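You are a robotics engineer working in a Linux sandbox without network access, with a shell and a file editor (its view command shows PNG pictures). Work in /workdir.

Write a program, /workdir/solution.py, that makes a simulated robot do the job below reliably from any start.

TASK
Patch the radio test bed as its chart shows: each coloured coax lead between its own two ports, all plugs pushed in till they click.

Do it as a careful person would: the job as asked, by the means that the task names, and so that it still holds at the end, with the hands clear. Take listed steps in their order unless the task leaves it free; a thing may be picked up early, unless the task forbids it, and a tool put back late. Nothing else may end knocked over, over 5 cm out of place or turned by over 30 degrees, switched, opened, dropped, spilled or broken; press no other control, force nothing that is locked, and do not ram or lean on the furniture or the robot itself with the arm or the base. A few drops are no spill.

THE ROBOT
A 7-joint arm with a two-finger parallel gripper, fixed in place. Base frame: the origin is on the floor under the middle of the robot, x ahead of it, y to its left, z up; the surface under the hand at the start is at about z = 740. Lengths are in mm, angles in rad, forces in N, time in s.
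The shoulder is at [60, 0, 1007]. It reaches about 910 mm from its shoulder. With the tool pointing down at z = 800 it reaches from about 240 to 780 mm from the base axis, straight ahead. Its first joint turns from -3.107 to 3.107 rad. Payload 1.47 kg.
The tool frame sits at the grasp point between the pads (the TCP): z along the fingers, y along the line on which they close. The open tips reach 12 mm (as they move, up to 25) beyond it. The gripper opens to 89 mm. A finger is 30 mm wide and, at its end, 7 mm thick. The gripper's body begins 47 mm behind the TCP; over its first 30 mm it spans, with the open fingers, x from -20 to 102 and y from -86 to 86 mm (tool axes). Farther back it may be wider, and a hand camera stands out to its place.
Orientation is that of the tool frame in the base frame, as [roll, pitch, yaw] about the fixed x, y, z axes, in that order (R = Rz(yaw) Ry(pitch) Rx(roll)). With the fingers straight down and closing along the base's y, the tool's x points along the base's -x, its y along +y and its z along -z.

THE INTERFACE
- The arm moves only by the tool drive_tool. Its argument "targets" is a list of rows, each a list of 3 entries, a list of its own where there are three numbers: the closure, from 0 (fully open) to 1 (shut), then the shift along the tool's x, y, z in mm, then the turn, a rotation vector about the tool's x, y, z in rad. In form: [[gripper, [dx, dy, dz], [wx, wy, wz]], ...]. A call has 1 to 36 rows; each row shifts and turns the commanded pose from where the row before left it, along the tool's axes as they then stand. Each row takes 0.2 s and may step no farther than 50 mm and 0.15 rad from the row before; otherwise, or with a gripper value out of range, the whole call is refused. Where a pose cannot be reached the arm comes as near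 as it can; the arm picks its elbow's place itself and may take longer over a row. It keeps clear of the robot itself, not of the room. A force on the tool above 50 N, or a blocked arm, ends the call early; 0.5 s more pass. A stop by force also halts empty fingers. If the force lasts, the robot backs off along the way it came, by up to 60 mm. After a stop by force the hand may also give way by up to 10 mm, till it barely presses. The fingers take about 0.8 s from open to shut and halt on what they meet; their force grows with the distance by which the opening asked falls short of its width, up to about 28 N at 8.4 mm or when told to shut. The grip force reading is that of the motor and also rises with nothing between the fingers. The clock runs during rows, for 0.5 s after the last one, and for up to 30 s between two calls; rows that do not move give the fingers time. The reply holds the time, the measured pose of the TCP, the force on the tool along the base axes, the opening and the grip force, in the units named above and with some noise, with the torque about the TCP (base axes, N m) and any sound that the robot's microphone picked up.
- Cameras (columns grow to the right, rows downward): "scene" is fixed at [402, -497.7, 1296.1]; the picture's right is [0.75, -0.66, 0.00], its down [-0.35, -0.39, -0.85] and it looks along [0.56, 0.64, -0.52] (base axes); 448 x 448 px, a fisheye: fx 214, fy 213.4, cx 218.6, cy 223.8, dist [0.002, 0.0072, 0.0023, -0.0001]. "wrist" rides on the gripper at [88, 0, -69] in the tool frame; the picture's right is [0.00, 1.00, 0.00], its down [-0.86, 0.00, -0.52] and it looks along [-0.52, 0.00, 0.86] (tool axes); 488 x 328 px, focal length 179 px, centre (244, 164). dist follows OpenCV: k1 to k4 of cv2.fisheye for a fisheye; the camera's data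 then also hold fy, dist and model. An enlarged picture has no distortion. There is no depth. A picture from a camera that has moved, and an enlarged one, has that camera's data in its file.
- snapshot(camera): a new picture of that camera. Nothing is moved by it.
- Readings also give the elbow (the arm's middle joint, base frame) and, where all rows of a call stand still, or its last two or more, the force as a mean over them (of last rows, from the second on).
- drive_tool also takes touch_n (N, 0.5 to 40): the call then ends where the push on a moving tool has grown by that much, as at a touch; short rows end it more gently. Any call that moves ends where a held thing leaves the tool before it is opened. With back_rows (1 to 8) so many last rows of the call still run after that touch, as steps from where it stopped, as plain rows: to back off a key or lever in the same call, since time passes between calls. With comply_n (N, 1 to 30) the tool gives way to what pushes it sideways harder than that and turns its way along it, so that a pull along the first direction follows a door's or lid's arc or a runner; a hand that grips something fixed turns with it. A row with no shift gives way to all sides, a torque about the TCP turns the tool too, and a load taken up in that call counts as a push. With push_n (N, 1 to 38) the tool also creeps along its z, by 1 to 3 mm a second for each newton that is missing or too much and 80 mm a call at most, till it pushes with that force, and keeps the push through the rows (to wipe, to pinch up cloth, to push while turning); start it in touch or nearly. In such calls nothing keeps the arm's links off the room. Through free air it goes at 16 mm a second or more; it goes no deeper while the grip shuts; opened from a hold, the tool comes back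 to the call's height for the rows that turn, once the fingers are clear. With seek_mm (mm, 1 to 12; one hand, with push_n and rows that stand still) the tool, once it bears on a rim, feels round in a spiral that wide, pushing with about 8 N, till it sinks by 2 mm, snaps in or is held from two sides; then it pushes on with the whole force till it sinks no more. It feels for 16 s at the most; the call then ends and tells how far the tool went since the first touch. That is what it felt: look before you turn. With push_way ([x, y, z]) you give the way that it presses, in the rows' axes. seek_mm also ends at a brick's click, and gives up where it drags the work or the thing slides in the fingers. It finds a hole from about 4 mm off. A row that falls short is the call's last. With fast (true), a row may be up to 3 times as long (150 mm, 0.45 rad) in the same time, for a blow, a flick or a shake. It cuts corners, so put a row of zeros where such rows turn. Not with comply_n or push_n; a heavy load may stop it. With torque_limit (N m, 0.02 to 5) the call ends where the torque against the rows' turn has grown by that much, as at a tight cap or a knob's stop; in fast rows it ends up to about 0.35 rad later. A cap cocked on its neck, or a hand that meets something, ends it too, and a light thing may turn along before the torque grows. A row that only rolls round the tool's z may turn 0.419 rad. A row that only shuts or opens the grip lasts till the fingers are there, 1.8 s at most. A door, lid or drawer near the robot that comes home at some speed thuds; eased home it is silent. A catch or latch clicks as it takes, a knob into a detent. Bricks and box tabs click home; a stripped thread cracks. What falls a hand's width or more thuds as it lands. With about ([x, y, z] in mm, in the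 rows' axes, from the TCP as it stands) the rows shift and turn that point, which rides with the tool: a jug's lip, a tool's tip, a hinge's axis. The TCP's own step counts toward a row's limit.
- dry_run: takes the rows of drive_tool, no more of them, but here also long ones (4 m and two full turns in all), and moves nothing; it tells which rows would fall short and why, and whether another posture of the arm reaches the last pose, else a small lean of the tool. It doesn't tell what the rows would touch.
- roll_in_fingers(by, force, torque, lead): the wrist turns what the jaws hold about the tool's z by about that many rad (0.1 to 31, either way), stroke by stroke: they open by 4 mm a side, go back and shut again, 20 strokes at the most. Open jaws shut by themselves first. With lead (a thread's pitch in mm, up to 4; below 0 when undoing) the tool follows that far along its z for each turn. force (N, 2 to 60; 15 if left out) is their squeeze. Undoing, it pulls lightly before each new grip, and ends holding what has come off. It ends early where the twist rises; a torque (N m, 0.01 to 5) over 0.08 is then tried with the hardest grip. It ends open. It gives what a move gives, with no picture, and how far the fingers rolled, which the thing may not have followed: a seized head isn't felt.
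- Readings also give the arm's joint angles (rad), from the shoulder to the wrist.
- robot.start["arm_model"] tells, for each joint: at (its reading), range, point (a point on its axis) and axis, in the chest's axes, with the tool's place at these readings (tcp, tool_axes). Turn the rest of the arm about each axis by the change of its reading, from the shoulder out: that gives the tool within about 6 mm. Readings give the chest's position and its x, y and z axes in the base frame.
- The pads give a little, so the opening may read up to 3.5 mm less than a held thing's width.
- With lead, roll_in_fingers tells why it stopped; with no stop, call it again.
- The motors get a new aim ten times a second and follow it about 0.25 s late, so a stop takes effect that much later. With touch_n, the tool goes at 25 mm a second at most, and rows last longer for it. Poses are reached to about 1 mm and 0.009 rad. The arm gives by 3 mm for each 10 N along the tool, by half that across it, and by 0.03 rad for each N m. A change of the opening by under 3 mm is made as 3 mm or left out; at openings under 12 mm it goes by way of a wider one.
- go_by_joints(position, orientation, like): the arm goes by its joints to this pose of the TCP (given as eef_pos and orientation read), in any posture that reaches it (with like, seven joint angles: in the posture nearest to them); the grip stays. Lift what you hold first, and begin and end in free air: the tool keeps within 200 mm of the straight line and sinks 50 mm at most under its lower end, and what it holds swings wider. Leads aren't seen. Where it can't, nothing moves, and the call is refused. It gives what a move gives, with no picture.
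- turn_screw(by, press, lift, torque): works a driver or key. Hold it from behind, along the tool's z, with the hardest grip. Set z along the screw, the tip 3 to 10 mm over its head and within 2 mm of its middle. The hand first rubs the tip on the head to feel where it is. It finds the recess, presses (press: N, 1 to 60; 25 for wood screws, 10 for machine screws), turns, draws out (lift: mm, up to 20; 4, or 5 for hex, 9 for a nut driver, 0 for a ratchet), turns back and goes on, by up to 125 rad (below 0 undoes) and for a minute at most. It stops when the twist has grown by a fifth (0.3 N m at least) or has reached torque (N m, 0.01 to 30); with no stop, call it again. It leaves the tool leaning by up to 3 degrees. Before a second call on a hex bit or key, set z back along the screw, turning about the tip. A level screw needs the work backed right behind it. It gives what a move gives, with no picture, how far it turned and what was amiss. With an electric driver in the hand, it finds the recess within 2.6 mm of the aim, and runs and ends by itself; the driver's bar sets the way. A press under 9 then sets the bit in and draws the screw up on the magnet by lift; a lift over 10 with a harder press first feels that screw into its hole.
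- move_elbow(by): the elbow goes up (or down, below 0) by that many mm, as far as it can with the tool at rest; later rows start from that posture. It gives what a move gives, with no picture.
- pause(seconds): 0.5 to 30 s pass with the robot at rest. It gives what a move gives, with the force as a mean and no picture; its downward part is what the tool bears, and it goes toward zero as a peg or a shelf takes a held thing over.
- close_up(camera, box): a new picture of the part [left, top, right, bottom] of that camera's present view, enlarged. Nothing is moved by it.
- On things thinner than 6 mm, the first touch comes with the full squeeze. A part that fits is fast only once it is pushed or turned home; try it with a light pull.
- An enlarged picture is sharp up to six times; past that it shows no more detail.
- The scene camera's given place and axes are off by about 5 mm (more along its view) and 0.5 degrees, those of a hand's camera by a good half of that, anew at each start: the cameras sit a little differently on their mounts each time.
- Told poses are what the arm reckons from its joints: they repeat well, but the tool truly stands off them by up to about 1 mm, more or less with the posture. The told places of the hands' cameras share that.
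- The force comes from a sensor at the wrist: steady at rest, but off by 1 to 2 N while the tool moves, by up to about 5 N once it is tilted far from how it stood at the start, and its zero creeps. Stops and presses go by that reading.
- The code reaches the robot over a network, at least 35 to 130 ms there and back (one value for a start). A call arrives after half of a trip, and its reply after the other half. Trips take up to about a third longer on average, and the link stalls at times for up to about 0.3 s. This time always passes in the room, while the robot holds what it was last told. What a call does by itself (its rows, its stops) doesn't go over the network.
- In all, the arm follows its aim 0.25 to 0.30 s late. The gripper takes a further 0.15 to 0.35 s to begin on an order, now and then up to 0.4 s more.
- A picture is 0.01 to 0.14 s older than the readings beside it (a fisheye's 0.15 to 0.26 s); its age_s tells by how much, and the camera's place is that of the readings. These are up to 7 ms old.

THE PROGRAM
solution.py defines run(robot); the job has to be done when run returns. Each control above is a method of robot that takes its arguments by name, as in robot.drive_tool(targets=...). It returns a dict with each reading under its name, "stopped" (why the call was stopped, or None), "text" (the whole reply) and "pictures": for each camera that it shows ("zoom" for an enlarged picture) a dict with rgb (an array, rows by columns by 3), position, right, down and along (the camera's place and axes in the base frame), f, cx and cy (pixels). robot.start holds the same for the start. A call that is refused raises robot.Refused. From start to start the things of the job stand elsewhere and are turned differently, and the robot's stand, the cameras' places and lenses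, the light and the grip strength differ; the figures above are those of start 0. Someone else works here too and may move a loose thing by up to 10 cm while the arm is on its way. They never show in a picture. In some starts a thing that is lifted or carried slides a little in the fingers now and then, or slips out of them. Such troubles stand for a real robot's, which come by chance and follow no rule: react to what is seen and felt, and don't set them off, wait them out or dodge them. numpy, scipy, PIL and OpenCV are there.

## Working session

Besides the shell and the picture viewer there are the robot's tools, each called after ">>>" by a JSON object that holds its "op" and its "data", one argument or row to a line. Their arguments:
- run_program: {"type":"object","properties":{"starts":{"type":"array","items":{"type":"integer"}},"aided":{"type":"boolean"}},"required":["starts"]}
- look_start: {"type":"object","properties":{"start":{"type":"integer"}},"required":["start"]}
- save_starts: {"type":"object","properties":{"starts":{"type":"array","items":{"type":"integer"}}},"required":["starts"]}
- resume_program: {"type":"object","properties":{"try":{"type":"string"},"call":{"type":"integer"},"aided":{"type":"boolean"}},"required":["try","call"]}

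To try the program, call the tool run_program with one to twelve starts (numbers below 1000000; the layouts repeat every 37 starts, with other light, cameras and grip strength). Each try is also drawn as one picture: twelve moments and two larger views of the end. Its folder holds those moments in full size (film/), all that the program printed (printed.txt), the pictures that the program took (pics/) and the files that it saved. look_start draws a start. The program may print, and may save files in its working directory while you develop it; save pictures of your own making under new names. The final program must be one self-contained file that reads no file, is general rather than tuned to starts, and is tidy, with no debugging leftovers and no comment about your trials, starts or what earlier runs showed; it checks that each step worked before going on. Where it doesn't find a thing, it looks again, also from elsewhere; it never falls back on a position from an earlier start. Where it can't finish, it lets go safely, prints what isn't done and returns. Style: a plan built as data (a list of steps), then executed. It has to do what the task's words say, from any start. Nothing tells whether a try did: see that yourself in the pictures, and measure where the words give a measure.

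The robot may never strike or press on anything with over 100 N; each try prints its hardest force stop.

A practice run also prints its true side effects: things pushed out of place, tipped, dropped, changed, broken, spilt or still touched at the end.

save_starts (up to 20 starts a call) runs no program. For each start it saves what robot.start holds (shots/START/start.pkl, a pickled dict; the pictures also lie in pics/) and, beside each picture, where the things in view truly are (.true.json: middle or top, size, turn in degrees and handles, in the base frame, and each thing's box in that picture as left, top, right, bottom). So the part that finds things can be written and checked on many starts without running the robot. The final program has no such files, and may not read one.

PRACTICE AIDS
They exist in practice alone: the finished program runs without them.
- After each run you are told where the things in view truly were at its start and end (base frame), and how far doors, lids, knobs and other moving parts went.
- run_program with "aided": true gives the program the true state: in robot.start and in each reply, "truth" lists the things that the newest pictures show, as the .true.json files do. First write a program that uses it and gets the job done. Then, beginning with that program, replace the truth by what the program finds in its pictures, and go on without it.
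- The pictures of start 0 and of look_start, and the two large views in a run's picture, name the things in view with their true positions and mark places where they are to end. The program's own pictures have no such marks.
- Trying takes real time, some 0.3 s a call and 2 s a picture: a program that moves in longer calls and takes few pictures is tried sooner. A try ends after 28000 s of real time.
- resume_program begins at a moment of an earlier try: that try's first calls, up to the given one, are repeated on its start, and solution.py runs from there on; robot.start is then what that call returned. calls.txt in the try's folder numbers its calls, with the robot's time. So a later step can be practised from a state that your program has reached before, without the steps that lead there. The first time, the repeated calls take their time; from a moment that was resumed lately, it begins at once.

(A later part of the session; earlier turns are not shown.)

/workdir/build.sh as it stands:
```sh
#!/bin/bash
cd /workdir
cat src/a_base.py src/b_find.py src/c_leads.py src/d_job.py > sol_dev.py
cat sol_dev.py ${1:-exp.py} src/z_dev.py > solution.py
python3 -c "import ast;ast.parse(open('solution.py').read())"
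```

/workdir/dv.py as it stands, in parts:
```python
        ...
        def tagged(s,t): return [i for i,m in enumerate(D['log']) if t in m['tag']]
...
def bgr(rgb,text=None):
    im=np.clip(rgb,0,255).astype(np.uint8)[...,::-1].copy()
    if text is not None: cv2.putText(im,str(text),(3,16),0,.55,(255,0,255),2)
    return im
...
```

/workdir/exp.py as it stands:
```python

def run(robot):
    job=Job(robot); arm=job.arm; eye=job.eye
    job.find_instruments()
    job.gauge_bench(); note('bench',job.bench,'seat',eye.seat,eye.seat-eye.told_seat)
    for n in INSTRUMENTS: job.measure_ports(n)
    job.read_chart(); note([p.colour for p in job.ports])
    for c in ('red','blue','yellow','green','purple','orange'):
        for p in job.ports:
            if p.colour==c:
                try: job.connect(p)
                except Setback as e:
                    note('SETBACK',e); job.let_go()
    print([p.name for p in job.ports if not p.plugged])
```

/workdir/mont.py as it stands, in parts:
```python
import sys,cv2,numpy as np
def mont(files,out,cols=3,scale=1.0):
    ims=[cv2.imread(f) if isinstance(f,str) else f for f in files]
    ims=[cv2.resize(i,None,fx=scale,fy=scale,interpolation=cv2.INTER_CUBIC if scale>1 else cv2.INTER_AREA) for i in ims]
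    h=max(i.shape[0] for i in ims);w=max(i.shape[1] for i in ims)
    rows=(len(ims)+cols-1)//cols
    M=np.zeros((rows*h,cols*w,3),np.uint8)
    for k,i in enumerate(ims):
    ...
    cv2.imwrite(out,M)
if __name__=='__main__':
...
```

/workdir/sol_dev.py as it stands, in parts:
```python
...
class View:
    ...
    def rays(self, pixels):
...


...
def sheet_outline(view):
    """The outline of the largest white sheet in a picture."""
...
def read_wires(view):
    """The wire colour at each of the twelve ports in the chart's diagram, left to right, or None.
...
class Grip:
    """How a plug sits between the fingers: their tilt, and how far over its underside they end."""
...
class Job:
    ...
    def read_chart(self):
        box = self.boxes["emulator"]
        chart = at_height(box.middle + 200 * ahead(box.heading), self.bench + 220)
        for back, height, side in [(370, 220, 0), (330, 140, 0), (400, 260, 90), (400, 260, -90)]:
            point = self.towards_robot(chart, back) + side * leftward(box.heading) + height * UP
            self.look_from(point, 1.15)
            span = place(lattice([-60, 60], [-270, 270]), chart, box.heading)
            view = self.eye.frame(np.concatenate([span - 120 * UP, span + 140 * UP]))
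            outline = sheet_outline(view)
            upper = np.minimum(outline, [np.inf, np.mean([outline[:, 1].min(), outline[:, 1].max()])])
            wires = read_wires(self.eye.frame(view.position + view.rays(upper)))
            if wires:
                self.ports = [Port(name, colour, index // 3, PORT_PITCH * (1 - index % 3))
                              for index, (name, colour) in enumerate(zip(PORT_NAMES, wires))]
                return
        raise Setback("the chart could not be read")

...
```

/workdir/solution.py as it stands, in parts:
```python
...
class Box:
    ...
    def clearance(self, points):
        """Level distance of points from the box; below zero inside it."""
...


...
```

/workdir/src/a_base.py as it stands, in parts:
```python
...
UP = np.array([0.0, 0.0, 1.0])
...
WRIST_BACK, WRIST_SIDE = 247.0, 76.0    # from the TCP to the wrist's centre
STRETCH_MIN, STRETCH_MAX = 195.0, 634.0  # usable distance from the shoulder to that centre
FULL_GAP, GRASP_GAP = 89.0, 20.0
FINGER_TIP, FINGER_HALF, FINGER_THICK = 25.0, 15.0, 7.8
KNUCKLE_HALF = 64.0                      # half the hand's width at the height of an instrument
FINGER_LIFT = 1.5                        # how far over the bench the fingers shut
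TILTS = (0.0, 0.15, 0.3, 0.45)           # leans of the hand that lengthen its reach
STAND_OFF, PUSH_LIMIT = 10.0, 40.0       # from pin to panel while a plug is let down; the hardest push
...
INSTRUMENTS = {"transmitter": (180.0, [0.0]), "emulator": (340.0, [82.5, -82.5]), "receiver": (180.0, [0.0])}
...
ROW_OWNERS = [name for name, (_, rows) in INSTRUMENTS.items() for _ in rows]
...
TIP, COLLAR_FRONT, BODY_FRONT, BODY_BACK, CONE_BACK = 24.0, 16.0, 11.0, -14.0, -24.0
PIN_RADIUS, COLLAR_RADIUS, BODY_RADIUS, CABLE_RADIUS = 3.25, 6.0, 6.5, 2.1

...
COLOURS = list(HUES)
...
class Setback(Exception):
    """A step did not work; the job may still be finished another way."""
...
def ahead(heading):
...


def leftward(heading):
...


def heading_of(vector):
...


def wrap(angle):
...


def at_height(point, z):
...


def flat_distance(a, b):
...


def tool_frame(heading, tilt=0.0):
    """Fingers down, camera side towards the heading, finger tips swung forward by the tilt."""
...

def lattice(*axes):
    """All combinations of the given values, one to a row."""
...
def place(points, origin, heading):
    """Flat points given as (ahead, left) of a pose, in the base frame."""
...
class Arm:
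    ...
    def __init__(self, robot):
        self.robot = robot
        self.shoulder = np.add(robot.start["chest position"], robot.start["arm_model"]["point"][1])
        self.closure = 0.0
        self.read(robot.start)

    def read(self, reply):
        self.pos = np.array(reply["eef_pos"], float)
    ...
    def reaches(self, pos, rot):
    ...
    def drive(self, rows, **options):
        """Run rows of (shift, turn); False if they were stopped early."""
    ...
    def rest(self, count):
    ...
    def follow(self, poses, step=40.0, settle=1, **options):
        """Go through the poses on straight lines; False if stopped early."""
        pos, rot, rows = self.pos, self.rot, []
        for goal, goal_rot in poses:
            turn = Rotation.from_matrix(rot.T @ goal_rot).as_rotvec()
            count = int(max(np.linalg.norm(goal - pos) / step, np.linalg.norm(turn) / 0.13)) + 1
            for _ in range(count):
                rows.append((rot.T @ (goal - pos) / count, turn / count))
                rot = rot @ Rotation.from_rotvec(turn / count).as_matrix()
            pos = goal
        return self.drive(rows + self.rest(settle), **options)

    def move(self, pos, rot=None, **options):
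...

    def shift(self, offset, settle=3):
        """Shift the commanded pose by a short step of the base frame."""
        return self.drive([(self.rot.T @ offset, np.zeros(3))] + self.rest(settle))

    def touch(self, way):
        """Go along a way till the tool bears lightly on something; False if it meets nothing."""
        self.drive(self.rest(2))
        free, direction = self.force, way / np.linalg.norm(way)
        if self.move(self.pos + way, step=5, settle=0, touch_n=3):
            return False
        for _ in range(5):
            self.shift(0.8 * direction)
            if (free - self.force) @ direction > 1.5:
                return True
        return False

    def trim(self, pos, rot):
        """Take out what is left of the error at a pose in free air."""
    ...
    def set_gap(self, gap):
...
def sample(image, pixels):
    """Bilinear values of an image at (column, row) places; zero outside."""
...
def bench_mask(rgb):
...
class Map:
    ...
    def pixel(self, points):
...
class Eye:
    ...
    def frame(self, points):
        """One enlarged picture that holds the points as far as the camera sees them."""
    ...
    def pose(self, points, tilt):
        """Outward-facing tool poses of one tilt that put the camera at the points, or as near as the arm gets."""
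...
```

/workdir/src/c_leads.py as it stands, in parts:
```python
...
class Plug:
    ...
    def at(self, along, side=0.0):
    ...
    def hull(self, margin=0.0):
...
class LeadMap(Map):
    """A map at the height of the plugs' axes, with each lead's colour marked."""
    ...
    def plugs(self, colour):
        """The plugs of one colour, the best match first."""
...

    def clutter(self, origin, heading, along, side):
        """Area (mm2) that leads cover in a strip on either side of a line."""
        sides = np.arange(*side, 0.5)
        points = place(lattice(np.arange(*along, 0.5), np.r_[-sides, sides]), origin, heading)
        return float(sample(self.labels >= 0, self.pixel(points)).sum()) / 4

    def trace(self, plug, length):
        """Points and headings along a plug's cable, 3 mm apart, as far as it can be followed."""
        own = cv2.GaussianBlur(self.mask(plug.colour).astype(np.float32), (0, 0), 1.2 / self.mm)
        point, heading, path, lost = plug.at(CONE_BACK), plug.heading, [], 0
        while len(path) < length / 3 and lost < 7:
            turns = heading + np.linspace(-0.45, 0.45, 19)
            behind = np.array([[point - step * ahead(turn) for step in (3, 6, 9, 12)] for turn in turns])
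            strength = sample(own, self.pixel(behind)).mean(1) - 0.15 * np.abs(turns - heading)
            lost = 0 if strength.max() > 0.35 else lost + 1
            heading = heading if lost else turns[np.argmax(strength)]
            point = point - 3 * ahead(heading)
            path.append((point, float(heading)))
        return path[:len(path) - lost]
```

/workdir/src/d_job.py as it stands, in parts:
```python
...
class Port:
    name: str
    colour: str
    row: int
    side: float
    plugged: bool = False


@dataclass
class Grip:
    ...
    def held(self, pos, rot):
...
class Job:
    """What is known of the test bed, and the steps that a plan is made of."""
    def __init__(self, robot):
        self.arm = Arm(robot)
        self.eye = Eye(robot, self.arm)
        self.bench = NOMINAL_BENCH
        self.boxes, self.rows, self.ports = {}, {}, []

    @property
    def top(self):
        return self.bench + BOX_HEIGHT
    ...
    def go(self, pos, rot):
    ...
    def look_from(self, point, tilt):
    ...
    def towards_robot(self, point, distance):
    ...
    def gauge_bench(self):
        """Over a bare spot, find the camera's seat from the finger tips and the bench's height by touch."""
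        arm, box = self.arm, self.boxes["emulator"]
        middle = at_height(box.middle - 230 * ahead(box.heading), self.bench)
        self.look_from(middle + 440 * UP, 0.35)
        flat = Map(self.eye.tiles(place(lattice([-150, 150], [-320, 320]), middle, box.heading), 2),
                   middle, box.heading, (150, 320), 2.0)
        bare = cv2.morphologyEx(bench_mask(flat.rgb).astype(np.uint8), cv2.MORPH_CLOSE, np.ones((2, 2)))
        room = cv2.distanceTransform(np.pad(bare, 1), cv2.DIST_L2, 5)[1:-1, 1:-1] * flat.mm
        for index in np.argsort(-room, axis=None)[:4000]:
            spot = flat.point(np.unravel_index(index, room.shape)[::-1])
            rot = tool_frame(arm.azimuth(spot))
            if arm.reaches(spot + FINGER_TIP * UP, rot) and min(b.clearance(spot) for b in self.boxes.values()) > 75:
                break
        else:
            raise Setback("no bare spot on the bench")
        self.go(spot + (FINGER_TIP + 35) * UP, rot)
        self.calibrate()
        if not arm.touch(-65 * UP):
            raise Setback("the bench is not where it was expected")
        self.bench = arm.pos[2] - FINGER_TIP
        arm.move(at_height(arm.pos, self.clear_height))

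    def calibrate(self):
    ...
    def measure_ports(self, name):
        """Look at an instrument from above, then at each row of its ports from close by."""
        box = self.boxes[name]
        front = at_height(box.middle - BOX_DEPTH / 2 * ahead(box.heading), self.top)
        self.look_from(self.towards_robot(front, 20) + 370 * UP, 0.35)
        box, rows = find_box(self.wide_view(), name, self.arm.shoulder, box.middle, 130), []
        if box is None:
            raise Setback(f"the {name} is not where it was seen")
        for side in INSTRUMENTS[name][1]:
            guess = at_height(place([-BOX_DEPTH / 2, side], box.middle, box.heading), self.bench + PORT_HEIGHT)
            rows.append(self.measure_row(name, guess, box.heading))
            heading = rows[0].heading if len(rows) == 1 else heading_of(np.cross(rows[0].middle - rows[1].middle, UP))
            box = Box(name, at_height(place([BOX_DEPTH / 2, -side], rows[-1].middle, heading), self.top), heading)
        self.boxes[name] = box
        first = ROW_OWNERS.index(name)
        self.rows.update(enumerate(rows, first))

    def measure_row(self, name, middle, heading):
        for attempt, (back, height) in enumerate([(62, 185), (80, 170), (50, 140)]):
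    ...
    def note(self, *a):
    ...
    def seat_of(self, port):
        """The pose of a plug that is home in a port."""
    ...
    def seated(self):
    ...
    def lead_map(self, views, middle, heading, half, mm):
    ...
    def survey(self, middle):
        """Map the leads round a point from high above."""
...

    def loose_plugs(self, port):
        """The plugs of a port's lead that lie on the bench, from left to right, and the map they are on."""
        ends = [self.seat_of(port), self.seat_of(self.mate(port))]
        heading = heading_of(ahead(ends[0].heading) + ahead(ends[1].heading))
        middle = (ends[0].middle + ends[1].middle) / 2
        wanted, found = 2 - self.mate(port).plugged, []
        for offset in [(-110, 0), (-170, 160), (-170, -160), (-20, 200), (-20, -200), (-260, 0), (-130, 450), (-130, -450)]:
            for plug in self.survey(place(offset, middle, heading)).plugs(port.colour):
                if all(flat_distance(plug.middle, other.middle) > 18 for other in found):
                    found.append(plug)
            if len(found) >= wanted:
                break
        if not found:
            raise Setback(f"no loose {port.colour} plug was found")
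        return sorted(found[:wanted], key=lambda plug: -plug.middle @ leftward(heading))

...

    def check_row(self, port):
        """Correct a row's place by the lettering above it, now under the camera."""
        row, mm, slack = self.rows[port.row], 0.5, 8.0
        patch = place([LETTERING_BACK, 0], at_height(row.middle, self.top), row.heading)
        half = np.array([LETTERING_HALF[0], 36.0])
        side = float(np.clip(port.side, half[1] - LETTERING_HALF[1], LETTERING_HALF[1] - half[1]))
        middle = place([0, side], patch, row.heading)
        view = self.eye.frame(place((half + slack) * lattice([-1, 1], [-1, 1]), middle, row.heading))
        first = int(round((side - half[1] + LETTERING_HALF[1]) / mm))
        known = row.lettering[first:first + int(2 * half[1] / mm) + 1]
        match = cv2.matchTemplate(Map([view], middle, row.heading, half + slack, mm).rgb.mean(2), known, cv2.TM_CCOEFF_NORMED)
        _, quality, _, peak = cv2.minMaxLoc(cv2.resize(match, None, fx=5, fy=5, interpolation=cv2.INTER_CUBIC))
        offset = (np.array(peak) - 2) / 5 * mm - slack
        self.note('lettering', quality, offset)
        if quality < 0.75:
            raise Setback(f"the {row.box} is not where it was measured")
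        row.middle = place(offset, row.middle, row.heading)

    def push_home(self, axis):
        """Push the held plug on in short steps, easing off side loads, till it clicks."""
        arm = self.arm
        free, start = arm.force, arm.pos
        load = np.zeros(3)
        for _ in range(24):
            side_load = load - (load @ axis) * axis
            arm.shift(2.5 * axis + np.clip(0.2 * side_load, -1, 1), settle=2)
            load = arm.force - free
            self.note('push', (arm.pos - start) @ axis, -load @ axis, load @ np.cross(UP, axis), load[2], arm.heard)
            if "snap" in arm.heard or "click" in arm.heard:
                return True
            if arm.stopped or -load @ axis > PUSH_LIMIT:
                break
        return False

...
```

```bash
cd /workdir && python3 - <<'EOF'
s=open('src/a_base.py').read()
s=s.replace("STRETCH_MIN, STRETCH_MAX = 195.0, 634.0","STRETCH_MIN, STRETCH_MAX = 150.0, 634.0")
s=s.replace("KNUCKLE_HALF = 64.0                      # half the hand's width at the height of an instrument","FINGERS_HALF, KNUCKLES_HALF = 27.0, 61.0  # half the hand's width, low down and at an instrument's top")
s=s.replace('''        self.closure = 0.0
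        self.read(robot.start)
''','''        self.closure = 0.0
        self.read(robot.start)
        self.aim = self.pos
''')
s=s.replace('''        return self.drive(rows + self.rest(settle), **options)
''','''        done = self.drive(rows + self.rest(settle), **options)
        self.aim = self.pos
        return done
''')
s=s.replace('''    def shift(self, offset, settle=3):
        """Shift the commanded pose by a short step of the base frame."""
        return self.drive([(self.rot.T @ offset, np.zeros(3))] + self.rest(settle))
''','''    def shift(self, offset):
        """Shift the commanded place, from which a loaded tool stands off, by a short step."""
        done = self.drive([(self.rot.T @ offset, np.zeros(3))] + self.rest(2))
        self.aim = self.aim + offset if done else self.pos

    def relax(self, free):
        """Give way till the force is again what it was in free air."""
        self.shift(self.pos - self.aim)
        for _ in range(6):
            load = self.force - free
            if np.linalg.norm(load) < 2.5:
                return
            self.shift(0.35 * load * min(1.0, 20 / np.linalg.norm(load)))
''')
s=s.replace('''        self.drive(self.rest(2))
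        free, direction''','''        free, direction''')
open('src/a_base.py','w').write(s)

s=open('src/c_leads.py').read()
a=s.index('    def clutter('); b=s.index('    def trace(')
s=s[:a]+'''    def area(self, mask, pose, along, side):
        """How many mm2 a mask covers in a pair of strips, one on either side of a pose."""
        sides = np.arange(*side) + 0.5
        points = place(lattice(np.arange(*along) + 0.5, np.r_[-sides, sides]), pose.middle, pose.heading)
        return float(sample(mask, self.pixel(points)).sum())

    def others(self, *colours):
        """Where leads lie that have none of these colours."""
        size = max(2, round(1.5 / self.mm))
        mask = (self.labels >= 0) & ~np.isin(self.labels, [COLOURS.index(colour) for colour in colours])
        return cv2.morphologyEx(mask.astype(np.uint8), cv2.MORPH_OPEN, np.ones((size, size))).astype(np.float32)

    def crowded(self, pose):
        """Whether a lead lies where the fingers would come down."""
        return self.area(self.others(), pose, (-23, 12), (9, 19)) > 12

    def crossed(self, plug):
        """Whether another lead runs over or under a plug."""
        return (self.area(self.others(plug.colour), plug, (CONE_BACK - 6, BODY_FRONT - 3), (0, 6)) +
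                self.area(self.others(plug.colour, "yellow", "orange"), plug, (BODY_FRONT, TIP), (0, 5))) > 14

'''+s[b:]
s=s.replace('''        """Points and headings along a plug's cable, 3 mm apart, as far as it can be followed."""''','''        """Poses along a plug's cable, 3 mm apart, as far as it can be followed."""''')
s=s.replace("path.append((point, float(heading)))","path.append(Plug(plug.colour, point, float(heading)))")
open('src/c_leads.py','w').write(s)

s=open('src/d_job.py').read()
s=s.replace('''    plugged: bool = False
''','''    plugged: bool = False
    tries: int = 0
''')
s=s.replace('''        self.boxes, self.rows, self.ports = {}, {}, []
''','''        self.boxes, self.rows, self.ports = {}, {}, []
        self.moved = set()       # instruments that have to be measured anew
        self.taken_from = None   # the tool's pose where what it holds was taken
''')
s=s.replace('''        self.rows.update(enumerate(rows, first))
''','''        self.rows.update(enumerate(rows, first))
        self.moved.discard(name)
''')
s=s.replace('''        self.calibrate()
        if not''','''        self.calibrate()
        if not''')
a=s.index('    def loose_plugs(')
s=s[:a]+'''    def survey_spots(self, port):
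        """Where to look for a port's lead, the likeliest place first."""
        ends = [self.rows[port.row], self.rows[self.mate(port).row]]
        heading = heading_of(ahead(ends[0].heading) + ahead(ends[1].heading))
        offsets = [(-130, 0), (-190, 170), (-190, -170), (-30, 220), (-30, -220), (-280, 0), (-140, 480), (-140, -480)]
        return place(offsets, (ends[0].middle + ends[1].middle) / 2, heading)

    def face_distance(self, plug):
        return min(float(box.clearance(plug.middle)) for box in self.boxes.values())

    def order_ports(self):
        """The empty ports, those of the leads nearest the instruments first: patched leads cover that ground."""
        distance, maps = {}, {}
        empty = [port for port in self.ports if not port.plugged]
        for port in empty:
            rows = frozenset([port.row, self.mate(port).row])
            if rows not in maps:
                maps[rows] = self.survey(self.survey_spots(port)[0])
            distances = [self.face_distance(plug) for plug in maps[rows].plugs(port.colour)[:2]]
            distance[port.colour] = (min(rows), np.mean(distances + [200.0] * (2 - len(distances))))
        return sorted(empty, key=lambda port: (distance[port.colour], port.colour))

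    def find_plug(self, port):
        """The loose plug that goes into a port, and the map that shows it best."""
        mate, found = self.mate(port), []
        wanted = 1 if mate.plugged else 2
        for spot in self.survey_spots(port):
            flat = self.survey(spot)
            found += [(plug, flat) for plug in flat.plugs(port.colour)
                      if all(flat_distance(plug.middle, other.middle) > 18 for other, _ in found)]
            if len(found) >= wanted:
                break
        if not found:
            raise Setback(f"no loose {port.colour} plug was found")
        way = self.seat_of(port).middle - self.seat_of(mate).middle
        return max(found[:wanted], key=lambda match: match[0].middle @ way)

    def close_look(self, plug):
        """Measure a plug anew from straight above; gives it and the map round it."""
        above = at_height(plug.middle, self.bench + 215)
        for tilt in TILTS:
            rot = tool_frame(plug.heading, tilt)
            if self.arm.reaches(above - rot @ self.eye.seat, rot):
                self.go(above - rot @ self.eye.seat, rot)
                break
        else:
            self.look_from(above + 40 * UP, 0.3)
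        view = self.eye.frame(place(lattice([-50, 38], [-50, 50]), plug.middle, plug.heading))
        flat = self.lead_map([view], plug.middle, plug.heading, (70, 70), 0.5)
        for seen in flat.plugs(plug.colour):
            if flat_distance(seen.middle, plug.middle) < 18:
                return seen, flat
        raise Setback(f"the {plug.colour} plug is no longer where it was seen")

    # ------------------------------------------------------------ taking and leaving a plug

    def hand_fits(self, pose, grip, margin=4.0):
        """Whether the hand, let down to the bench there, stays off the instruments and the seated plugs."""
        pos, lean = grip.pose(pose)[0], np.tan(grip.tilt)
        fingers = lattice(np.linspace(-16 - 25 * lean, 16 + 25 * lean, 5), np.linspace(-1, 1, 7) * FINGERS_HALF)
        knuckles = lattice(np.linspace(-8 - 70 * lean, 8 - 45 * lean, 4), np.linspace(-1, 1, 17) * KNUCKLES_HALF)
        fingers, knuckles = place(fingers, pos, pose.heading), place(knuckles, pos, pose.heading)
        return (all(min(box.clearance(fingers).min(), box.clearance(knuckles).min()) > margin for box in self.boxes.values())
                and all(np.linalg.norm((fingers - plug.at(along))[:, :2], axis=1).min() > BODY_RADIUS + margin
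                        for plug in self.seated() for along in (-28, -14, 0, 14)))

    def choose_grip(self, pose, goal=None, margin=4.0):
        """The least tilted grip with which the hand gets to a pose on the bench, and on to a goal; or None."""
        for grip in map(Grip, TILTS):
            places = [grip.pose(end) for end in (pose, goal) if end]
            if all(self.arm.reaches(at_height(pos, z), rot) for pos, rot in places for z in (pos[2], self.clear_height)) \\
                    and self.hand_fits(pose, grip, margin):
                return grip
        return None

    def pinch(self, pose, grip, width):
        """Let the open fingers down till they touch and shut them just above, on something of that width."""
        arm, (pos, rot), floor = self.arm, grip.pose(pose), self.bench + grip.depth
        self.go(at_height(pos, self.clear_height), rot)
        arm.trim(at_height(pos, self.clear_height), rot)
        if not arm.touch((floor - 4 - arm.pos[2]) * UP):
            raise Setback("the fingers did not reach the bench")
        self.note('touch', arm.pos[2] - floor, arm.pos - pos)
        if arm.pos[2] > floor + 2 * CABLE_RADIUS + 1.3:
            raise Setback("the fingers came down on something")
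        on_bench = arm.pos[2] < floor + 1.5
        floor = arm.pos[2] if on_bench else floor
        arm.shift((FINGER_LIFT + 0.8 if on_bench else 1.3) * UP)
        arm.set_gap(0)
        self.note('pinched', arm.gap, arm.pos[2] - floor)
        if abs(arm.gap - width) > 1.8:
            raise Setback(f"the fingers did not close on the {pose.colour} lead")
        self.taken_from = arm.pos, arm.rot
        return replace(grip, lift=arm.pos[2] - floor)

    def let_go(self):
        self.arm.set_gap(GRASP_GAP)
        self.taken_from = None
        if self.arm.pos[2] < self.clear_height:
            self.arm.move(at_height(self.arm.pos, self.clear_height), step=20, settle=0)

    def put_back(self):
        """After a setback: lay what is held where it was taken, and raise the open hand."""
        if self.taken_from and self.arm.gap > CABLE_RADIUS:
            pos, rot = self.taken_from
            self.go(at_height(pos, self.clear_height), rot)
            self.arm.move(pos, rot, step=10, settle=0, touch_n=4)
        self.let_go()

    def draw_free(self, port, plug, flat, error):
        """Take a plug that is hard to get at by its cable and lay it where there is room."""
        arm, cable, others = self.arm, flat.trace(plug, 200), flat.others(plug.colour)
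        unfit = (~bench_mask(flat.rgb) & (flat.labels < 0)).astype(np.float32)
        seat, anchor = self.seat_of(port), self.seat_of(self.mate(port))
        tether = max(TETHER, flat_distance(plug.middle, anchor.middle)) if self.mate(port).plugged else np.inf

        def room_at(spot):
            return (flat.area(others, spot, (-32, 30), (0, 27)) < 5 and flat.area(unfit, spot, (-30, 30), (0, 20)) < 300
                    and flat_distance(spot.middle, anchor.middle) <= tether
                    and all(self.choose_grip(replace(spot, middle=spot.at(along)), seat, 12.0) for along in (0, 15)))

        moves = lattice([30 + 15 * port.tries, 65, 90, 130], np.arange(-2.5, 2.6, 0.5), [-0.5, 0, 0.5])
        moves = moves[np.argsort(moves[:, 0] * (1 + 0.45 * np.abs(moves[:, 1])) + 40 * np.abs(moves[:, 2]))]
        for before, hold, after in zip(cable[::3], cable[4::3], cable[10::3]):
            hold = replace(hold, heading=heading_of(before.middle - after.middle))
            if abs(wrap(before.heading - after.heading)) > 0.8 or flat.area(others, hold, (-24, 13), (0, 21)) > 8 \\
                    or not self.choose_grip(hold, margin=6.0):
                continue
            arm_length = [(plug.middle - hold.middle) @ axis for axis in (ahead(hold.heading), leftward(hold.heading))]
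            for length, way, turn in moves:
                goal = replace(hold, middle=hold.middle - length * ahead(hold.heading + way), heading=hold.heading + turn)
                grip = self.choose_grip(hold, goal, 6.0)
                if grip and self.hand_fits(goal, grip, 6.0) and room_at(Plug(plug.colour, goal.at(*arm_length), plug.heading + turn)):
                    self.note('draw', np.linalg.norm(arm_length), length, way, turn, grip)
                    grip = self.pinch(replace(hold, middle=hold.middle + error), grip, 2 * CABLE_RADIUS)
                    pos, rot = grip.pose(replace(goal, middle=goal.middle + error))
                    if arm.follow([(arm.pos + 13 * UP, arm.rot), (pos + 13 * UP, rot)], step=5, settle=0, touch_n=5):
                        arm.move(pos + 2 * UP, rot, step=5, settle=0, touch_n=3)
                    self.let_go()
                    return True
        return False

    def take_plug(self, port):
        """Find and grasp the plug for a port, first drawing it free if need be."""
        for draws in range(3):
            rough, wide = self.find_plug(port)
            plug, flat = self.close_look(rough)
            grip, crossed, crowded = self.choose_grip(plug, self.seat_of(port)), flat.crossed(plug), flat.crowded(plug)
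            self.note(port.name, plug.colour, plug.middle, plug.heading, grip, 'crossed' * crossed, 'crowded' * crowded)
            if grip and not crossed and not crowded:
                break
            if draws == 2 or not self.draw_free(port, rough, wide, plug.middle - rough.middle):
                if grip is None or port.tries < crossed + crowded:
                    raise Setback(f"the {port.colour} plug cannot be taken where it lies")
                break
        return self.pinch(plug, grip, 2 * BODY_RADIUS)

    def held_view(self, grip):
        plug = grip.held(self.arm.pos, self.arm.rot)
        return self.eye.frame(plug.hull(6))

    # ------------------------------------------------------------ plugging in

    def before_port(self, port, grip, stand_off):
        seat = self.seat_of(port)
        return grip.pose(replace(seat, middle=seat.at(COLLAR_FRONT - TIP - stand_off)))

    def carry(self, port, grip):
        """Take the held plug along the front of the instruments to just over its port."""
        arm, axis = self.arm, ahead(self.rows[port.row].heading)
        goal, rot = self.before_port(port, grip, STAND_OFF)
        arm.move(at_height(arm.pos, self.clear_height), step=25, settle=0)
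        self.note('lifted', arm.force)
        behind = (arm.pos - goal) @ axis
        if behind > 15:
            arm.move(arm.pos - behind * axis, step=25, settle=0)
        self.go(at_height(goal, self.clear_height), rot)
        self.note('carried', arm.force, arm.gap)
        if arm.gap < BODY_RADIUS * 1.5:
            raise Setback(f"the {port.colour} plug slipped out of the fingers")

'''+s[s.index('    def check_row('):s.index('    def push_home(')].replace('''            raise Setback(f"the {row.box} is not''','''            self.moved.add(row.box)
            raise Setback(f"the {row.box} is not''')+'''    def clicked(self):
        return "snap" in self.arm.heard or "click" in self.arm.heard

    def push_home(self, axis):
        """Push the held plug on in short steps, easing off side loads, till it clicks."""
        arm = self.arm
        free, start, load = arm.force, arm.pos, np.zeros(3)
        for _ in range(16):
            side_load = load - (load @ axis) * axis
            arm.shift(3.0 * axis + np.clip(0.22 * side_load, -1.2, 1.2))
            load = arm.force - free
            self.note('push', (arm.pos - start) @ axis, -load @ axis, load @ np.cross(UP, axis), load[2], arm.heard)
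            if self.clicked() or arm.stopped or -load @ axis > PUSH_LIMIT:
                break
        clicked = self.clicked()
        arm.relax(free)
        return clicked

    def feel_home(self, axis):
        """Feel round for the hole and push the held plug in."""
        arm, free = self.arm, self.arm.force
        arm.drive(arm.rest(6), push_n=36, push_way=(arm.rot.T @ axis).tolist(), seek_mm=6)
        arm.aim, clicked = arm.pos, self.clicked()
        self.note('seek', arm.heard, arm.stopped, arm.force - free)
        arm.relax(free)
        return clicked

    def insert(self, port, grip):
        arm, axis = self.arm, ahead(self.rows[port.row].heading)
        self.check_row(port)
        self.held_view(grip)
        if not arm.move(*self.before_port(port, grip, STAND_OFF), step=10, settle=0, touch_n=6):
            raise Setback(f"the plug met something on its way down to {port.name}")
        arm.move(*self.before_port(port, grip, 3.0), settle=2)
        self.note('aim error', arm.rot.T @ (arm.pos - self.before_port(port, grip, 3.0)[0]))
        port.plugged = self.push_home(axis) or self.feel_home(axis)
        self.note('depth', (arm.pos - grip.pose(self.seat_of(port))[0]) @ axis, arm.force)
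        if not port.plugged:
            arm.move(arm.pos - 20 * axis, step=5)
            raise Setback(f"the {port.colour} plug did not click into {port.name}")

    def connect(self, port):
        for name in sorted(self.moved):
            self.measure_ports(name)
        grip = self.take_plug(port)
        self.held_view(grip)
        self.carry(port, grip)
        self.insert(port, grip)
        self.let_go()

    # ------------------------------------------------------------ finishing

    def inspect(self, index):
        """See that each port of a row holds its own colour, pushed home."""
        row = self.rows[index]
        middle = row.middle - 25 * ahead(row.heading)
        self.look_from(middle - 15 * ahead(row.heading) + 190 * UP, 0.3)
        view = self.eye.frame(place(lattice([-35, 30], [-65, 65]), middle, row.heading))
        flat = LeadMap([view], middle, row.heading, (45, 70), 0.5)
        for port in self.ports:
            if port.row == index:
                proud = flat.stands_out(self.seat_of(port))
                self.note('inspect', port.name, proud)

    def park(self):
        self.look_from(self.towards_robot(self.boxes["emulator"].middle, 230) + 380 * UP, 0.3)
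'''
open('src/d_job.py','w').write(s)
s=open('src/a_base.py').read()
s=s.replace('''PIN_RADIUS, COLLAR''','''TETHER = 310.0   # how far apart a lead's plugs may safely be taken
PIN_RADIUS, COLLAR''')
open('src/a_base.py','w').write(s)
s=open('src/c_leads.py').read()
s=s.replace('''    def trace(''','''    def stands_out(self, seat):
        """How far a plug's body ends behind where it would if it were home; None if it is not there."""
        along = np.arange(BODY_FRONT - 2, CONE_BACK - 14, -0.5)
        points = place(lattice(along, np.arange(-10, 10.1, 0.5)), seat.middle, seat.heading)
        width = sample(self.mask(seat.colour), self.pixel(points)).reshape(len(along), -1).sum(1) * 0.5
        thick = along[width > BODY_RADIUS + CABLE_RADIUS]
        return (BODY_BACK + CONE_BACK) / 2 - thick.min() if len(thick) > 30 else None

    def trace(''')
open('src/c_leads.py','w').write(s)
EOF
cat > src/e_plan.py <<'EOF'


# ---------------------------------------------------------------- the plan

@dataclass
class Step:
    """One of the job's actions with its arguments; a step that may wait is retried after later ones."""
    action: str
    arguments: tuple = ()
    may_wait: bool = False
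    tries: int = 0


def survey_plan():
    return [Step("find_instruments"), Step("gauge_bench"),
            *[Step("measure_ports", (name,)) for name in INSTRUMENTS], Step("read_chart")]


def patch_plan(ports):
    return [Step("connect", (port,), may_wait=True) for port in ports]


def inspection_plan():
    return [Step("inspect", (index,)) for index in range(len(ROW_OWNERS))]


def execute(job, plan):
    while plan:
        step = plan.pop(0)
        try:
            getattr(job, step.action)(*step.arguments)
        except Setback as setback:
            job.note('SETBACK', setback)
            job.put_back()
            step.tries += 1
            if step.may_wait:
                step.arguments[0].tries += 1
            if step.tries < (4 if step.may_wait else 2):
                plan.insert(step.tries * step.may_wait, step)
            elif not step.may_wait:
                raise


def run(robot):
    job = Job(robot)
    execute(job, survey_plan())
    execute(job, patch_plan(job.order_ports()))
    execute(job, inspection_plan())
    job.park()
    print([p.name for p in job.ports if not p.plugged])
EOF
sed -i 's/exp.py}/src\/e_plan.py}/' build.sh; sed -i "s/        self.bench = arm.pos\[2\] - FINGER_TIP/&\n        self.note('bench', self.bench, self.eye.seat - self.eye.told_seat)/" src/d_job.py; ./build.sh; python3 -m pyflakes solution.py 2>&1 | head
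```

```text
python3.13: No module named pyflakes
```

>>> {"op": "run_program", "data": {
  "starts": [1,2,6,21]
}}

```text
start 1: the program ran to its end; ended at 80 s after 70 calls; force stops 0; side effects: none; picture: runs/014_start1/film.png
truly, at the start (base frame, mm): red coax lead middle [225.0, 544.0, 743.0]; red coax plug middle [152.0, 705.0, 746.0], turned -4.0 degrees; red coax plug middle [387.0, 470.0, 746.0], turned -86.0 degrees; yellow coax lead middle [176.0, 409.0, 743.0]; yellow coax plug middle [89.0, 556.0, 746.0], turned 1.0 degrees; yellow coax plug middle [345.0, 345.0, 746.0], turned -80.0 degrees; blue coax lead middle [148.0, 515.0, 743.0]; blue coax plug middle [88.0, 683.0, 746.0], turned -9.0 degrees; blue coax plug middle [300.0, 428.0, 746.0], turned -91.0 degrees; green coax lead middle [671.0, 203.0, 743.0]; green coax plug middle [543.0, 326.0, 746.0], turned 18.0 degrees; green coax plug middle [848.0, 195.0, 746.0], turned -64.0 degrees; orange coax lead middle [452.0, 139.0, 743.0]; orange coax plug middle [384.0, 303.0, 746.0], turned -7.0 degrees; orange coax plug middle [610.0, 59.0, 746.0], turned -88.0 degrees; purple coax lead middle [361.0, 182.0, 744.0]
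truly, at the end (base frame, mm): red coax lead middle [225.0, 544.0, 743.0]; red coax plug middle [152.0, 705.0, 746.0], turned -4.0 degrees; red coax plug middle [387.0, 470.0, 746.0], turned -86.0 degrees; yellow coax lead middle [176.0, 409.0, 743.0]; yellow coax plug middle [89.0, 556.0, 746.0], turned 1.0 degrees; yellow coax plug middle [345.0, 345.0, 746.0], turned -80.0 degrees; blue coax lead middle [148.0, 515.0, 743.0]; blue coax plug middle [88.0, 683.0, 746.0], turned -9.0 degrees; blue coax plug middle [300.0, 428.0, 746.0], turned -91.0 degrees; green coax lead middle [671.0, 203.0, 743.0]; green coax plug middle [543.0, 326.0, 746.0], turned 18.0 degrees; green coax plug middle [848.0, 195.0, 746.0], turned -64.0 degrees; orange coax lead middle [452.0, 139.0, 743.0]; orange coax plug middle [384.0, 303.0, 746.0], turned -7.0 degrees; purple coax lead middle [361.0, 182.0, 744.0]; purple coax plug middle [266.0, 332.0, 746.0], turned 6.0 degrees
Traceback (most recent call last):
  File "solution.py", line 1228, in run
    _run(robot)
    ~~~~^^^^^^^
  File "solution.py", line 1192, in run
    execute(job, survey_plan())
    ~~~~~~~^^^^^^^^^^^^^^^^^^^^
  File "solution.py", line 1177, in execute
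    getattr(job, step.action)(*step.arguments)
    ~~~~~~~~~~~~~~~~~~~~~~~~~^^^^^^^^^^^^^^^^^
  File "solution.py", line 851, in read_chart
    raise Setback("the chart could not be read")
<run_path>.Setback: the chart could not be read

start 2: the program ran to its end; ended at 641 s after 533 calls; force stops 0; side effects: none; picture: runs/014_start2/film.png
truly, at the start (base frame, mm): red coax lead middle [397.0, 285.0, 743.0]; red coax plug middle [443.0, 122.0, 746.0], turned -128.0 degrees; yellow coax lead middle [247.0, 269.0, 743.0]; yellow coax plug middle [289.0, 97.0, 746.0], turned -138.0 degrees; blue coax lead middle [406.0, 317.0, 745.0]; blue coax plug middle [472.0, 147.0, 746.0], turned -135.0 degrees; green coax lead middle [301.0, -104.0, 745.0]; green coax plug middle [347.0, 62.0, 746.0], turned -46.0 degrees; green coax plug middle [394.0, -247.0, 747.0], turned -114.0 degrees; orange coax lead middle [380.0, -279.0, 743.0]; orange coax plug middle [437.0, -111.0, 746.0], turned -47.0 degrees; orange coax plug middle [447.0, -443.0, 746.0], turned -129.0 degrees; purple coax lead middle [320.0, -184.0, 743.0]; purple coax plug middle [387.0, -20.0, 746.0], turned -48.0 degrees; purple coax plug middle [384.0, -343.0, 747.0], turned -125.0 degrees; channel emulator middle [600.0, 55.0, 774.0], turned -85.0 degrees
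truly, at the end (base frame, mm): red coax lead middle [420.0, 259.0, 765.0]; red coax plug middle [496.0, 395.0, 780.0], turned -86.0 degrees; red coax plug middle [496.0, 129.0, 779.0], turned -88.0 degrees; yellow coax lead middle [400.0, 257.0, 763.0]; yellow coax plug middle [499.0, 350.0, 780.0], turned -86.0 degrees; yellow coax plug middle [492.0, 173.0, 780.0], turned -85.0 degrees; blue coax lead middle [413.0, 190.0, 764.0]; blue coax plug middle [502.0, 305.0, 780.0], turned -86.0 degrees; blue coax plug middle [500.0, 83.0, 780.0], turned -86.0 degrees; green coax lead middle [428.0, -121.0, 771.0]; green coax plug middle [508.0, 8.0, 780.0], turned -83.0 degrees; green coax plug middle [516.0, -237.0, 781.0], turned -90.0 degrees; orange coax lead middle [432.0, -164.0, 760.0]; orange coax plug middle [512.0, -37.0, 779.0], turned -82.0 degrees; orange coax plug middle [517.0, -282.0, 779.0], turned -89.0 degrees; purple coax lead middle [416.0, -144.0, 761.0]
[]

start 6: the program ran to its end; ended at 538 s after 441 calls; force stops 0; side effects: none; picture: runs/014_start6/film.png
truly, at the start (base frame, mm): red coax lead middle [288.0, 464.0, 744.0]; red coax plug middle [239.0, 631.0, 746.0], turned -15.0 degrees; red coax plug middle [441.0, 373.0, 746.0], turned -96.0 degrees; yellow coax lead middle [203.0, 362.0, 743.0]; yellow coax plug middle [108.0, 512.0, 746.0], turned 4.0 degrees; yellow coax plug middle [373.0, 311.0, 746.0], turned -78.0 degrees; blue coax lead middle [231.0, 552.0, 743.0]; blue coax plug middle [160.0, 712.0, 746.0], turned -4.0 degrees; blue coax plug middle [392.0, 484.0, 746.0], turned -85.0 degrees; green coax lead middle [579.0, 191.0, 743.0]; green coax plug middle [506.0, 352.0, 746.0], turned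 -4.0 degrees; green coax plug middle [740.0, 117.0, 746.0], turned -86.0 degrees; orange coax lead middle [482.0, 100.0, 743.0]; orange coax plug middle [414.0, 263.0, 746.0], turned -6.0 degrees; orange coax plug middle [641.0, 22.0, 746.0], turned -88.0 degrees; purple coax lead middle [617.0, 149.0, 745.0]
truly, at the end (base frame, mm): red coax lead middle [294.0, 520.0, 762.0]; red coax plug middle [262.0, 670.0, 779.0], turned -38.0 degrees; red coax plug middle [439.0, 485.0, 780.0], turned -49.0 degrees; yellow coax lead middle [285.0, 511.0, 762.0]; yellow coax plug middle [297.0, 643.0, 780.0], turned -39.0 degrees; yellow coax plug middle [409.0, 518.0, 780.0], turned -47.0 degrees; blue coax lead middle [336.0, 470.0, 762.0]; blue coax plug middle [332.0, 614.0, 779.0], turned -39.0 degrees; blue coax plug middle [470.0, 452.0, 779.0], turned -48.0 degrees; green coax lead middle [552.0, 247.0, 765.0]; green coax plug middle [521.0, 396.0, 780.0], turned -47.0 degrees; green coax plug middle [696.0, 200.0, 780.0], turned -48.0 degrees; orange coax lead middle [581.0, 212.0, 771.0]; orange coax plug middle [550.0, 362.0, 780.0], turned -47.0 degrees; orange coax plug middle [726.0, 166.0, 780.0], turned -47.0 degrees; purple coax lead middle [549.0, 215.0, 761.0]
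[]

start 21: the program ran to its end; ended at 74 s after 70 calls; force stops 0; side effects: none; picture: runs/014_start21/film.png
truly, at the start (base frame, mm): red coax lead middle [279.0, 564.0, 743.0]; red coax plug middle [258.0, 740.0, 746.0], turned -22.0 degrees; red coax plug middle [411.0, 445.0, 746.0], turned -104.0 degrees; yellow coax lead middle [229.0, 309.0, 743.0]; yellow coax plug middle [147.0, 470.0, 746.0], turned 0.0 degrees; yellow coax plug middle [390.0, 219.0, 747.0], turned -98.0 degrees; blue coax lead middle [261.0, 438.0, 743.0]; blue coax plug middle [187.0, 599.0, 746.0], turned -4.0 degrees; blue coax plug middle [422.0, 364.0, 746.0], turned -86.0 degrees; green coax lead middle [468.0, 149.0, 745.0]; green coax plug middle [348.0, 281.0, 747.0], turned 12.0 degrees; green coax plug middle [646.0, 115.0, 746.0], turned -77.0 degrees; orange coax lead middle [544.0, 84.0, 743.0]; orange coax plug middle [470.0, 245.0, 746.0], turned -4.0 degrees; orange coax plug middle [705.0, 11.0, 746.0], turned -86.0 degrees; purple coax lead middle [725.0, 155.0, 743.0]
truly, at the end (base frame, mm): red coax lead middle [279.0, 564.0, 743.0]; red coax plug middle [258.0, 740.0, 746.0], turned -22.0 degrees; red coax plug middle [411.0, 445.0, 746.0], turned -104.0 degrees; yellow coax lead middle [229.0, 309.0, 743.0]; yellow coax plug middle [147.0, 470.0, 746.0], turned 0.0 degrees; blue coax lead middle [261.0, 438.0, 743.0]; blue coax plug middle [187.0, 599.0, 746.0], turned -4.0 degrees; green coax lead middle [468.0, 149.0, 745.0]; orange coax lead middle [544.0, 84.0, 743.0]; orange coax plug middle [705.0, 11.0, 746.0], turned -86.0 degrees; purple coax lead middle [725.0, 155.0, 743.0]; purple coax plug middle [619.0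, 297.0, 746.0], turned 8.0 degrees; purple coax plug middle [898.0, 117.0, 746.0], turned -74.0 degrees; channel emulator middle [617.0, 468.0, 774.0], turned -44.0 degrees; receiver middle [817.0, 232.0, 774.0], turned -54.0 degrees
Traceback (most recent call last):
  File "solution.py", line 1228, in run
    _run(robot)
    ~~~~^^^^^^^
  File "solution.py", line 1192, in run
    execute(job, survey_plan())
    ~~~~~~~^^^^^^^^^^^^^^^^^^^^
  File "solution.py", line 1177, in execute
    getattr(job, step.action)(*step.arguments)
    ~~~~~~~~~~~~~~~~~~~~~~~~~^^^^^^^^^^^^^^^^^
  File "solution.py", line 851, in read_chart
    raise Setback("the chart could not be read")
<run_path>.Setback: the chart could not be read
```

```bash
cd /workdir && cat > sm.py <<'EOF'
import sys,glob,re,numpy as np
# compact summary of runs
for d in sorted(glob.glob(f'/workdir/runs/{int(sys.argv[1]):03d}_start{sys.argv[2] if len(sys.argv)>2 else "*"}')):
    N=open(d+'/notes.txt').read().split('\n'); print('==',d[14:],N[-2])
    F=[];side=[];let=[];dep=[];ins=[];tou=[];car=[];pk=0
    for l in N:
        w=l.split('] ',1)[-1].split()
        if not w: continue
        if w[0]=='push':
            pk=max(pk,float(w[2]))
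            side.append(abs(float(w[3])))
            if len(w)>5: F.append(round(pk)); pk=0
        elif w[0]=='lettering': let.append(float(w[1])); (float(w[1])<.9 or max(map(abs,eval(''.join(w[2:]))))>1.5) and print('  ',l)
        elif w[0]=='depth': dep.append(round(float(w[1]),1))
        elif w[0]=='inspect': ins.append(w[-1][:4])
        elif w[0]=='touch': abs(float(w[1]))>1.2 and print('  ',l)
        elif w[0] in('carried','lifted'): np.linalg.norm(eval(l[l.index('[',2):l.rindex(']')+1]))>3 and print('  ',l)
        elif w[0] in ('aim','pinched','real','held') or l.endswith('1.000'): pass
        elif 'Grip(tilt=0.0, lift=1.5)  ' in l and l.endswith('  ') and w[0]!='draw': pass
        else: print('  ',l[:170])
    print('   F',F,'side %.1f'%max(side+[0]),'\n   depth',dep,'\n   inspect',' '.join(ins))
EOF
python3 sm.py 14 2; python3 sm.py 14 6; python3 - <<'EOF'
from dv import *
from sol_dev import *
ims=[]
for s in (1,21):
    L=load(14,s); T=L.tagged('read_chart')[:8]
    for i in T:
        v=L[i]; im=bgr(v.rgb,(s,i,read_wires(v) is not None)); cv2.polylines(im,[sheet_outline(v)],True,(0,0,255),2); ims.append(im)
mont(ims,'v/a.png',4,.65)
EOF
```

```text
== 014_start2 [204 t640] real time 676.438
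   [4 t24] bench 740.300 [1.25, -2.18, 3.55]
   [72 t155] transmitter A red [479.33, 448.18, 746.8] 0.720 Grip(tilt=0.3, lift=1.5)  
   [142 t430] receiver A purple [499.8, -255.77, 746.8] -0.093 None  
   [142 t430] SETBACK the purple plug cannot be taken where it lies
   [159 t477] receiver A purple [499.57, -256.17, 746.8] -0.093 None  
   [159 t477] SETBACK the purple plug cannot be taken where it lies
   [166 t486] receiver B green [447.07, -235.77, 746.8] -0.449 Grip(tilt=0.0, lift=1.5)  crowded
   [166 t486] draw 154.641 30.000 0.500 0.500 Grip(tilt=0.0, lift=1.5)
   [173 t512] receiver B green [438.43, -217.1, 746.8] -0.713 Grip(tilt=0.0, lift=1.5)  crowded
   [173 t512] draw 128.124 30.000 0.000 0.500 Grip(tilt=0.0, lift=1.5)
   [190 t573] receiver A purple [499.52, -256.42, 746.8] -0.089 None  
   [190 t573] draw 109.955 60.000 -0.500 0.500 Grip(tilt=0.0, lift=1.5)
   F [14, 21, 14, 13, 12, 20, 15, 11, 20, 17, 14, 11] side 3.0 
   depth [0.7, 0.1, 0.3, -0.0, -0.1, -0.4, -0.5, -0.0, 0.3, 1.0, 0.2, 0.2] 
   inspect -2.0 0.00 -2.5 -1.0 -3.0 -2.0 -2.5 -2.0 -3.0 -2.5 -2.5 -0.5
== 014_start6 [157 t538] real time 568.436
   [4 t23] bench 740.300 [-5.4, -2.57, 5.1]
   [40 t69] transmitter C blue [159.06, 714.1, 746.8] 1.514 Grip(tilt=0.15, lift=1.5)  
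   [120 t381] OUT 3 purple [553.05, 325.22, 746.8] 1.486 Grip(tilt=0.15, lift=1.5)  
   F [10, 22, 12, 22, 12, 16, 20, 12, 13, 14, 17, 13] side 2.9 
   depth [-0.4, 0.7, -1.1, 0.5, -0.4, 0.3, -1.1, 1.3, 1.3, 0.4, -0.7, 0.7] 
   inspect -1.5 -2.0 -2.5 -1.0 -2.0 -1.5 -2.5 -0.5 -3.5 -3.0 -4.0 -2.0
```

View /workdir/v/a.png

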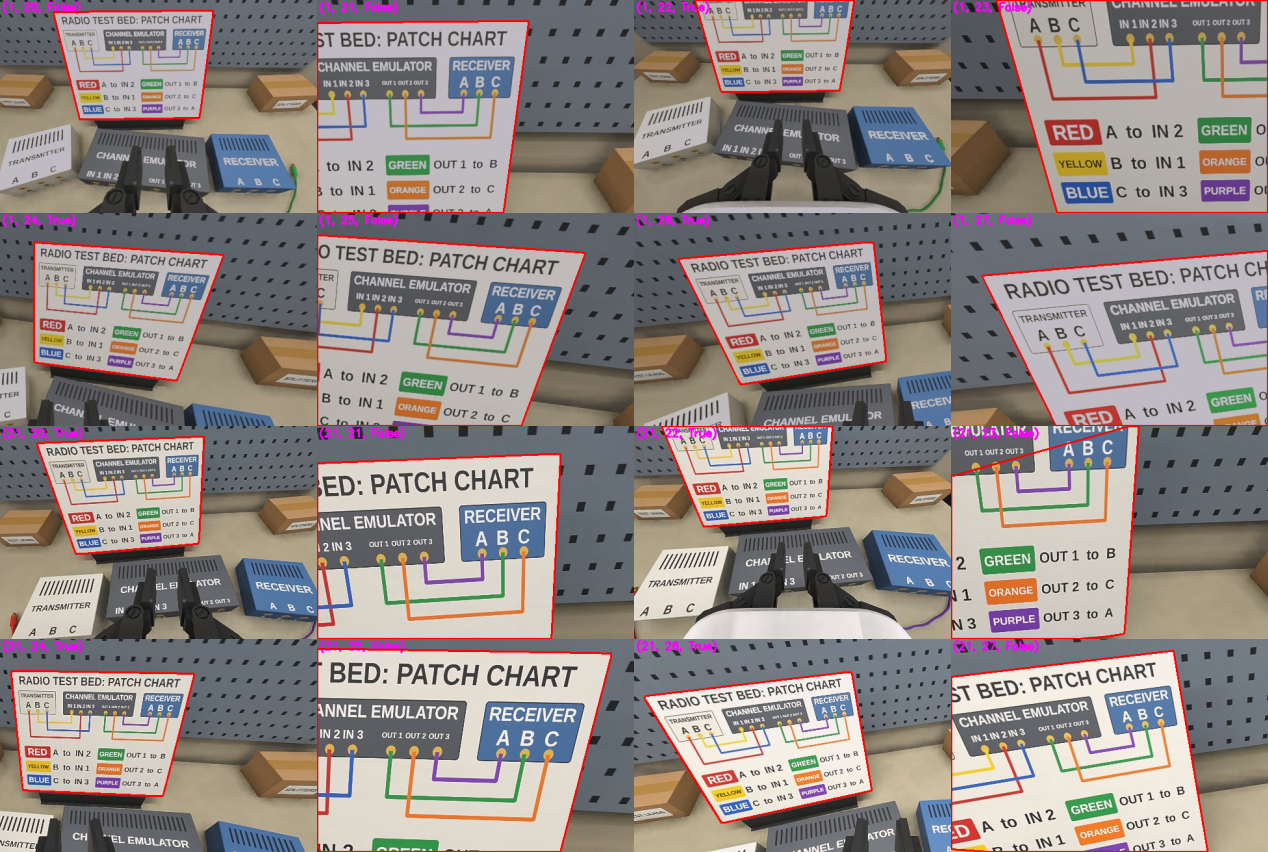

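```bash
cd /workdir && python3 - <<'EOF'
s=open('src/d_job.py').read()
s=s.replace("wires = read_wires(self.eye.frame(view.position + view.rays(upper)))","wires = read_wires(self.eye.frame(view.position + back * view.rays(upper))) or read_wires(view)")
open('src/d_job.py','w').write(s)
EOF
cat > sv.py <<'EOF'
# show survey maps: python3 sv.py RUN START "[picture counts]" cols scale
from dv import *
from sol_dev import *
def smap(L,n,cls=Map,*a):
    T=[i for i in L.tagged('survey/tiles') if i<n]; p=L.log[T[-1]]['pos']
    V=[L[i] for i in T[-8:] if np.allclose(L.log[i]['pos'],p) and i>T[-1]-8]
    return cls(V,at_height(V[0].position,746.5),heading_of(V[0].position-[60,0,0]),(230,400),1.0,*a)
if __name__=='__main__':
    L=load(sys.argv[1],sys.argv[2])
    mont([bgr(np.rot90(smap(L,n).rgb)[:,::-1],n) for n in eval(sys.argv[3])],'v/a.png',int(sys.argv[4]),float(sys.argv[5]))
EOF
python3 sv.py 14 2 "[115,142,166,173,190,197]" 2 .8
```

```text
(no output)
```

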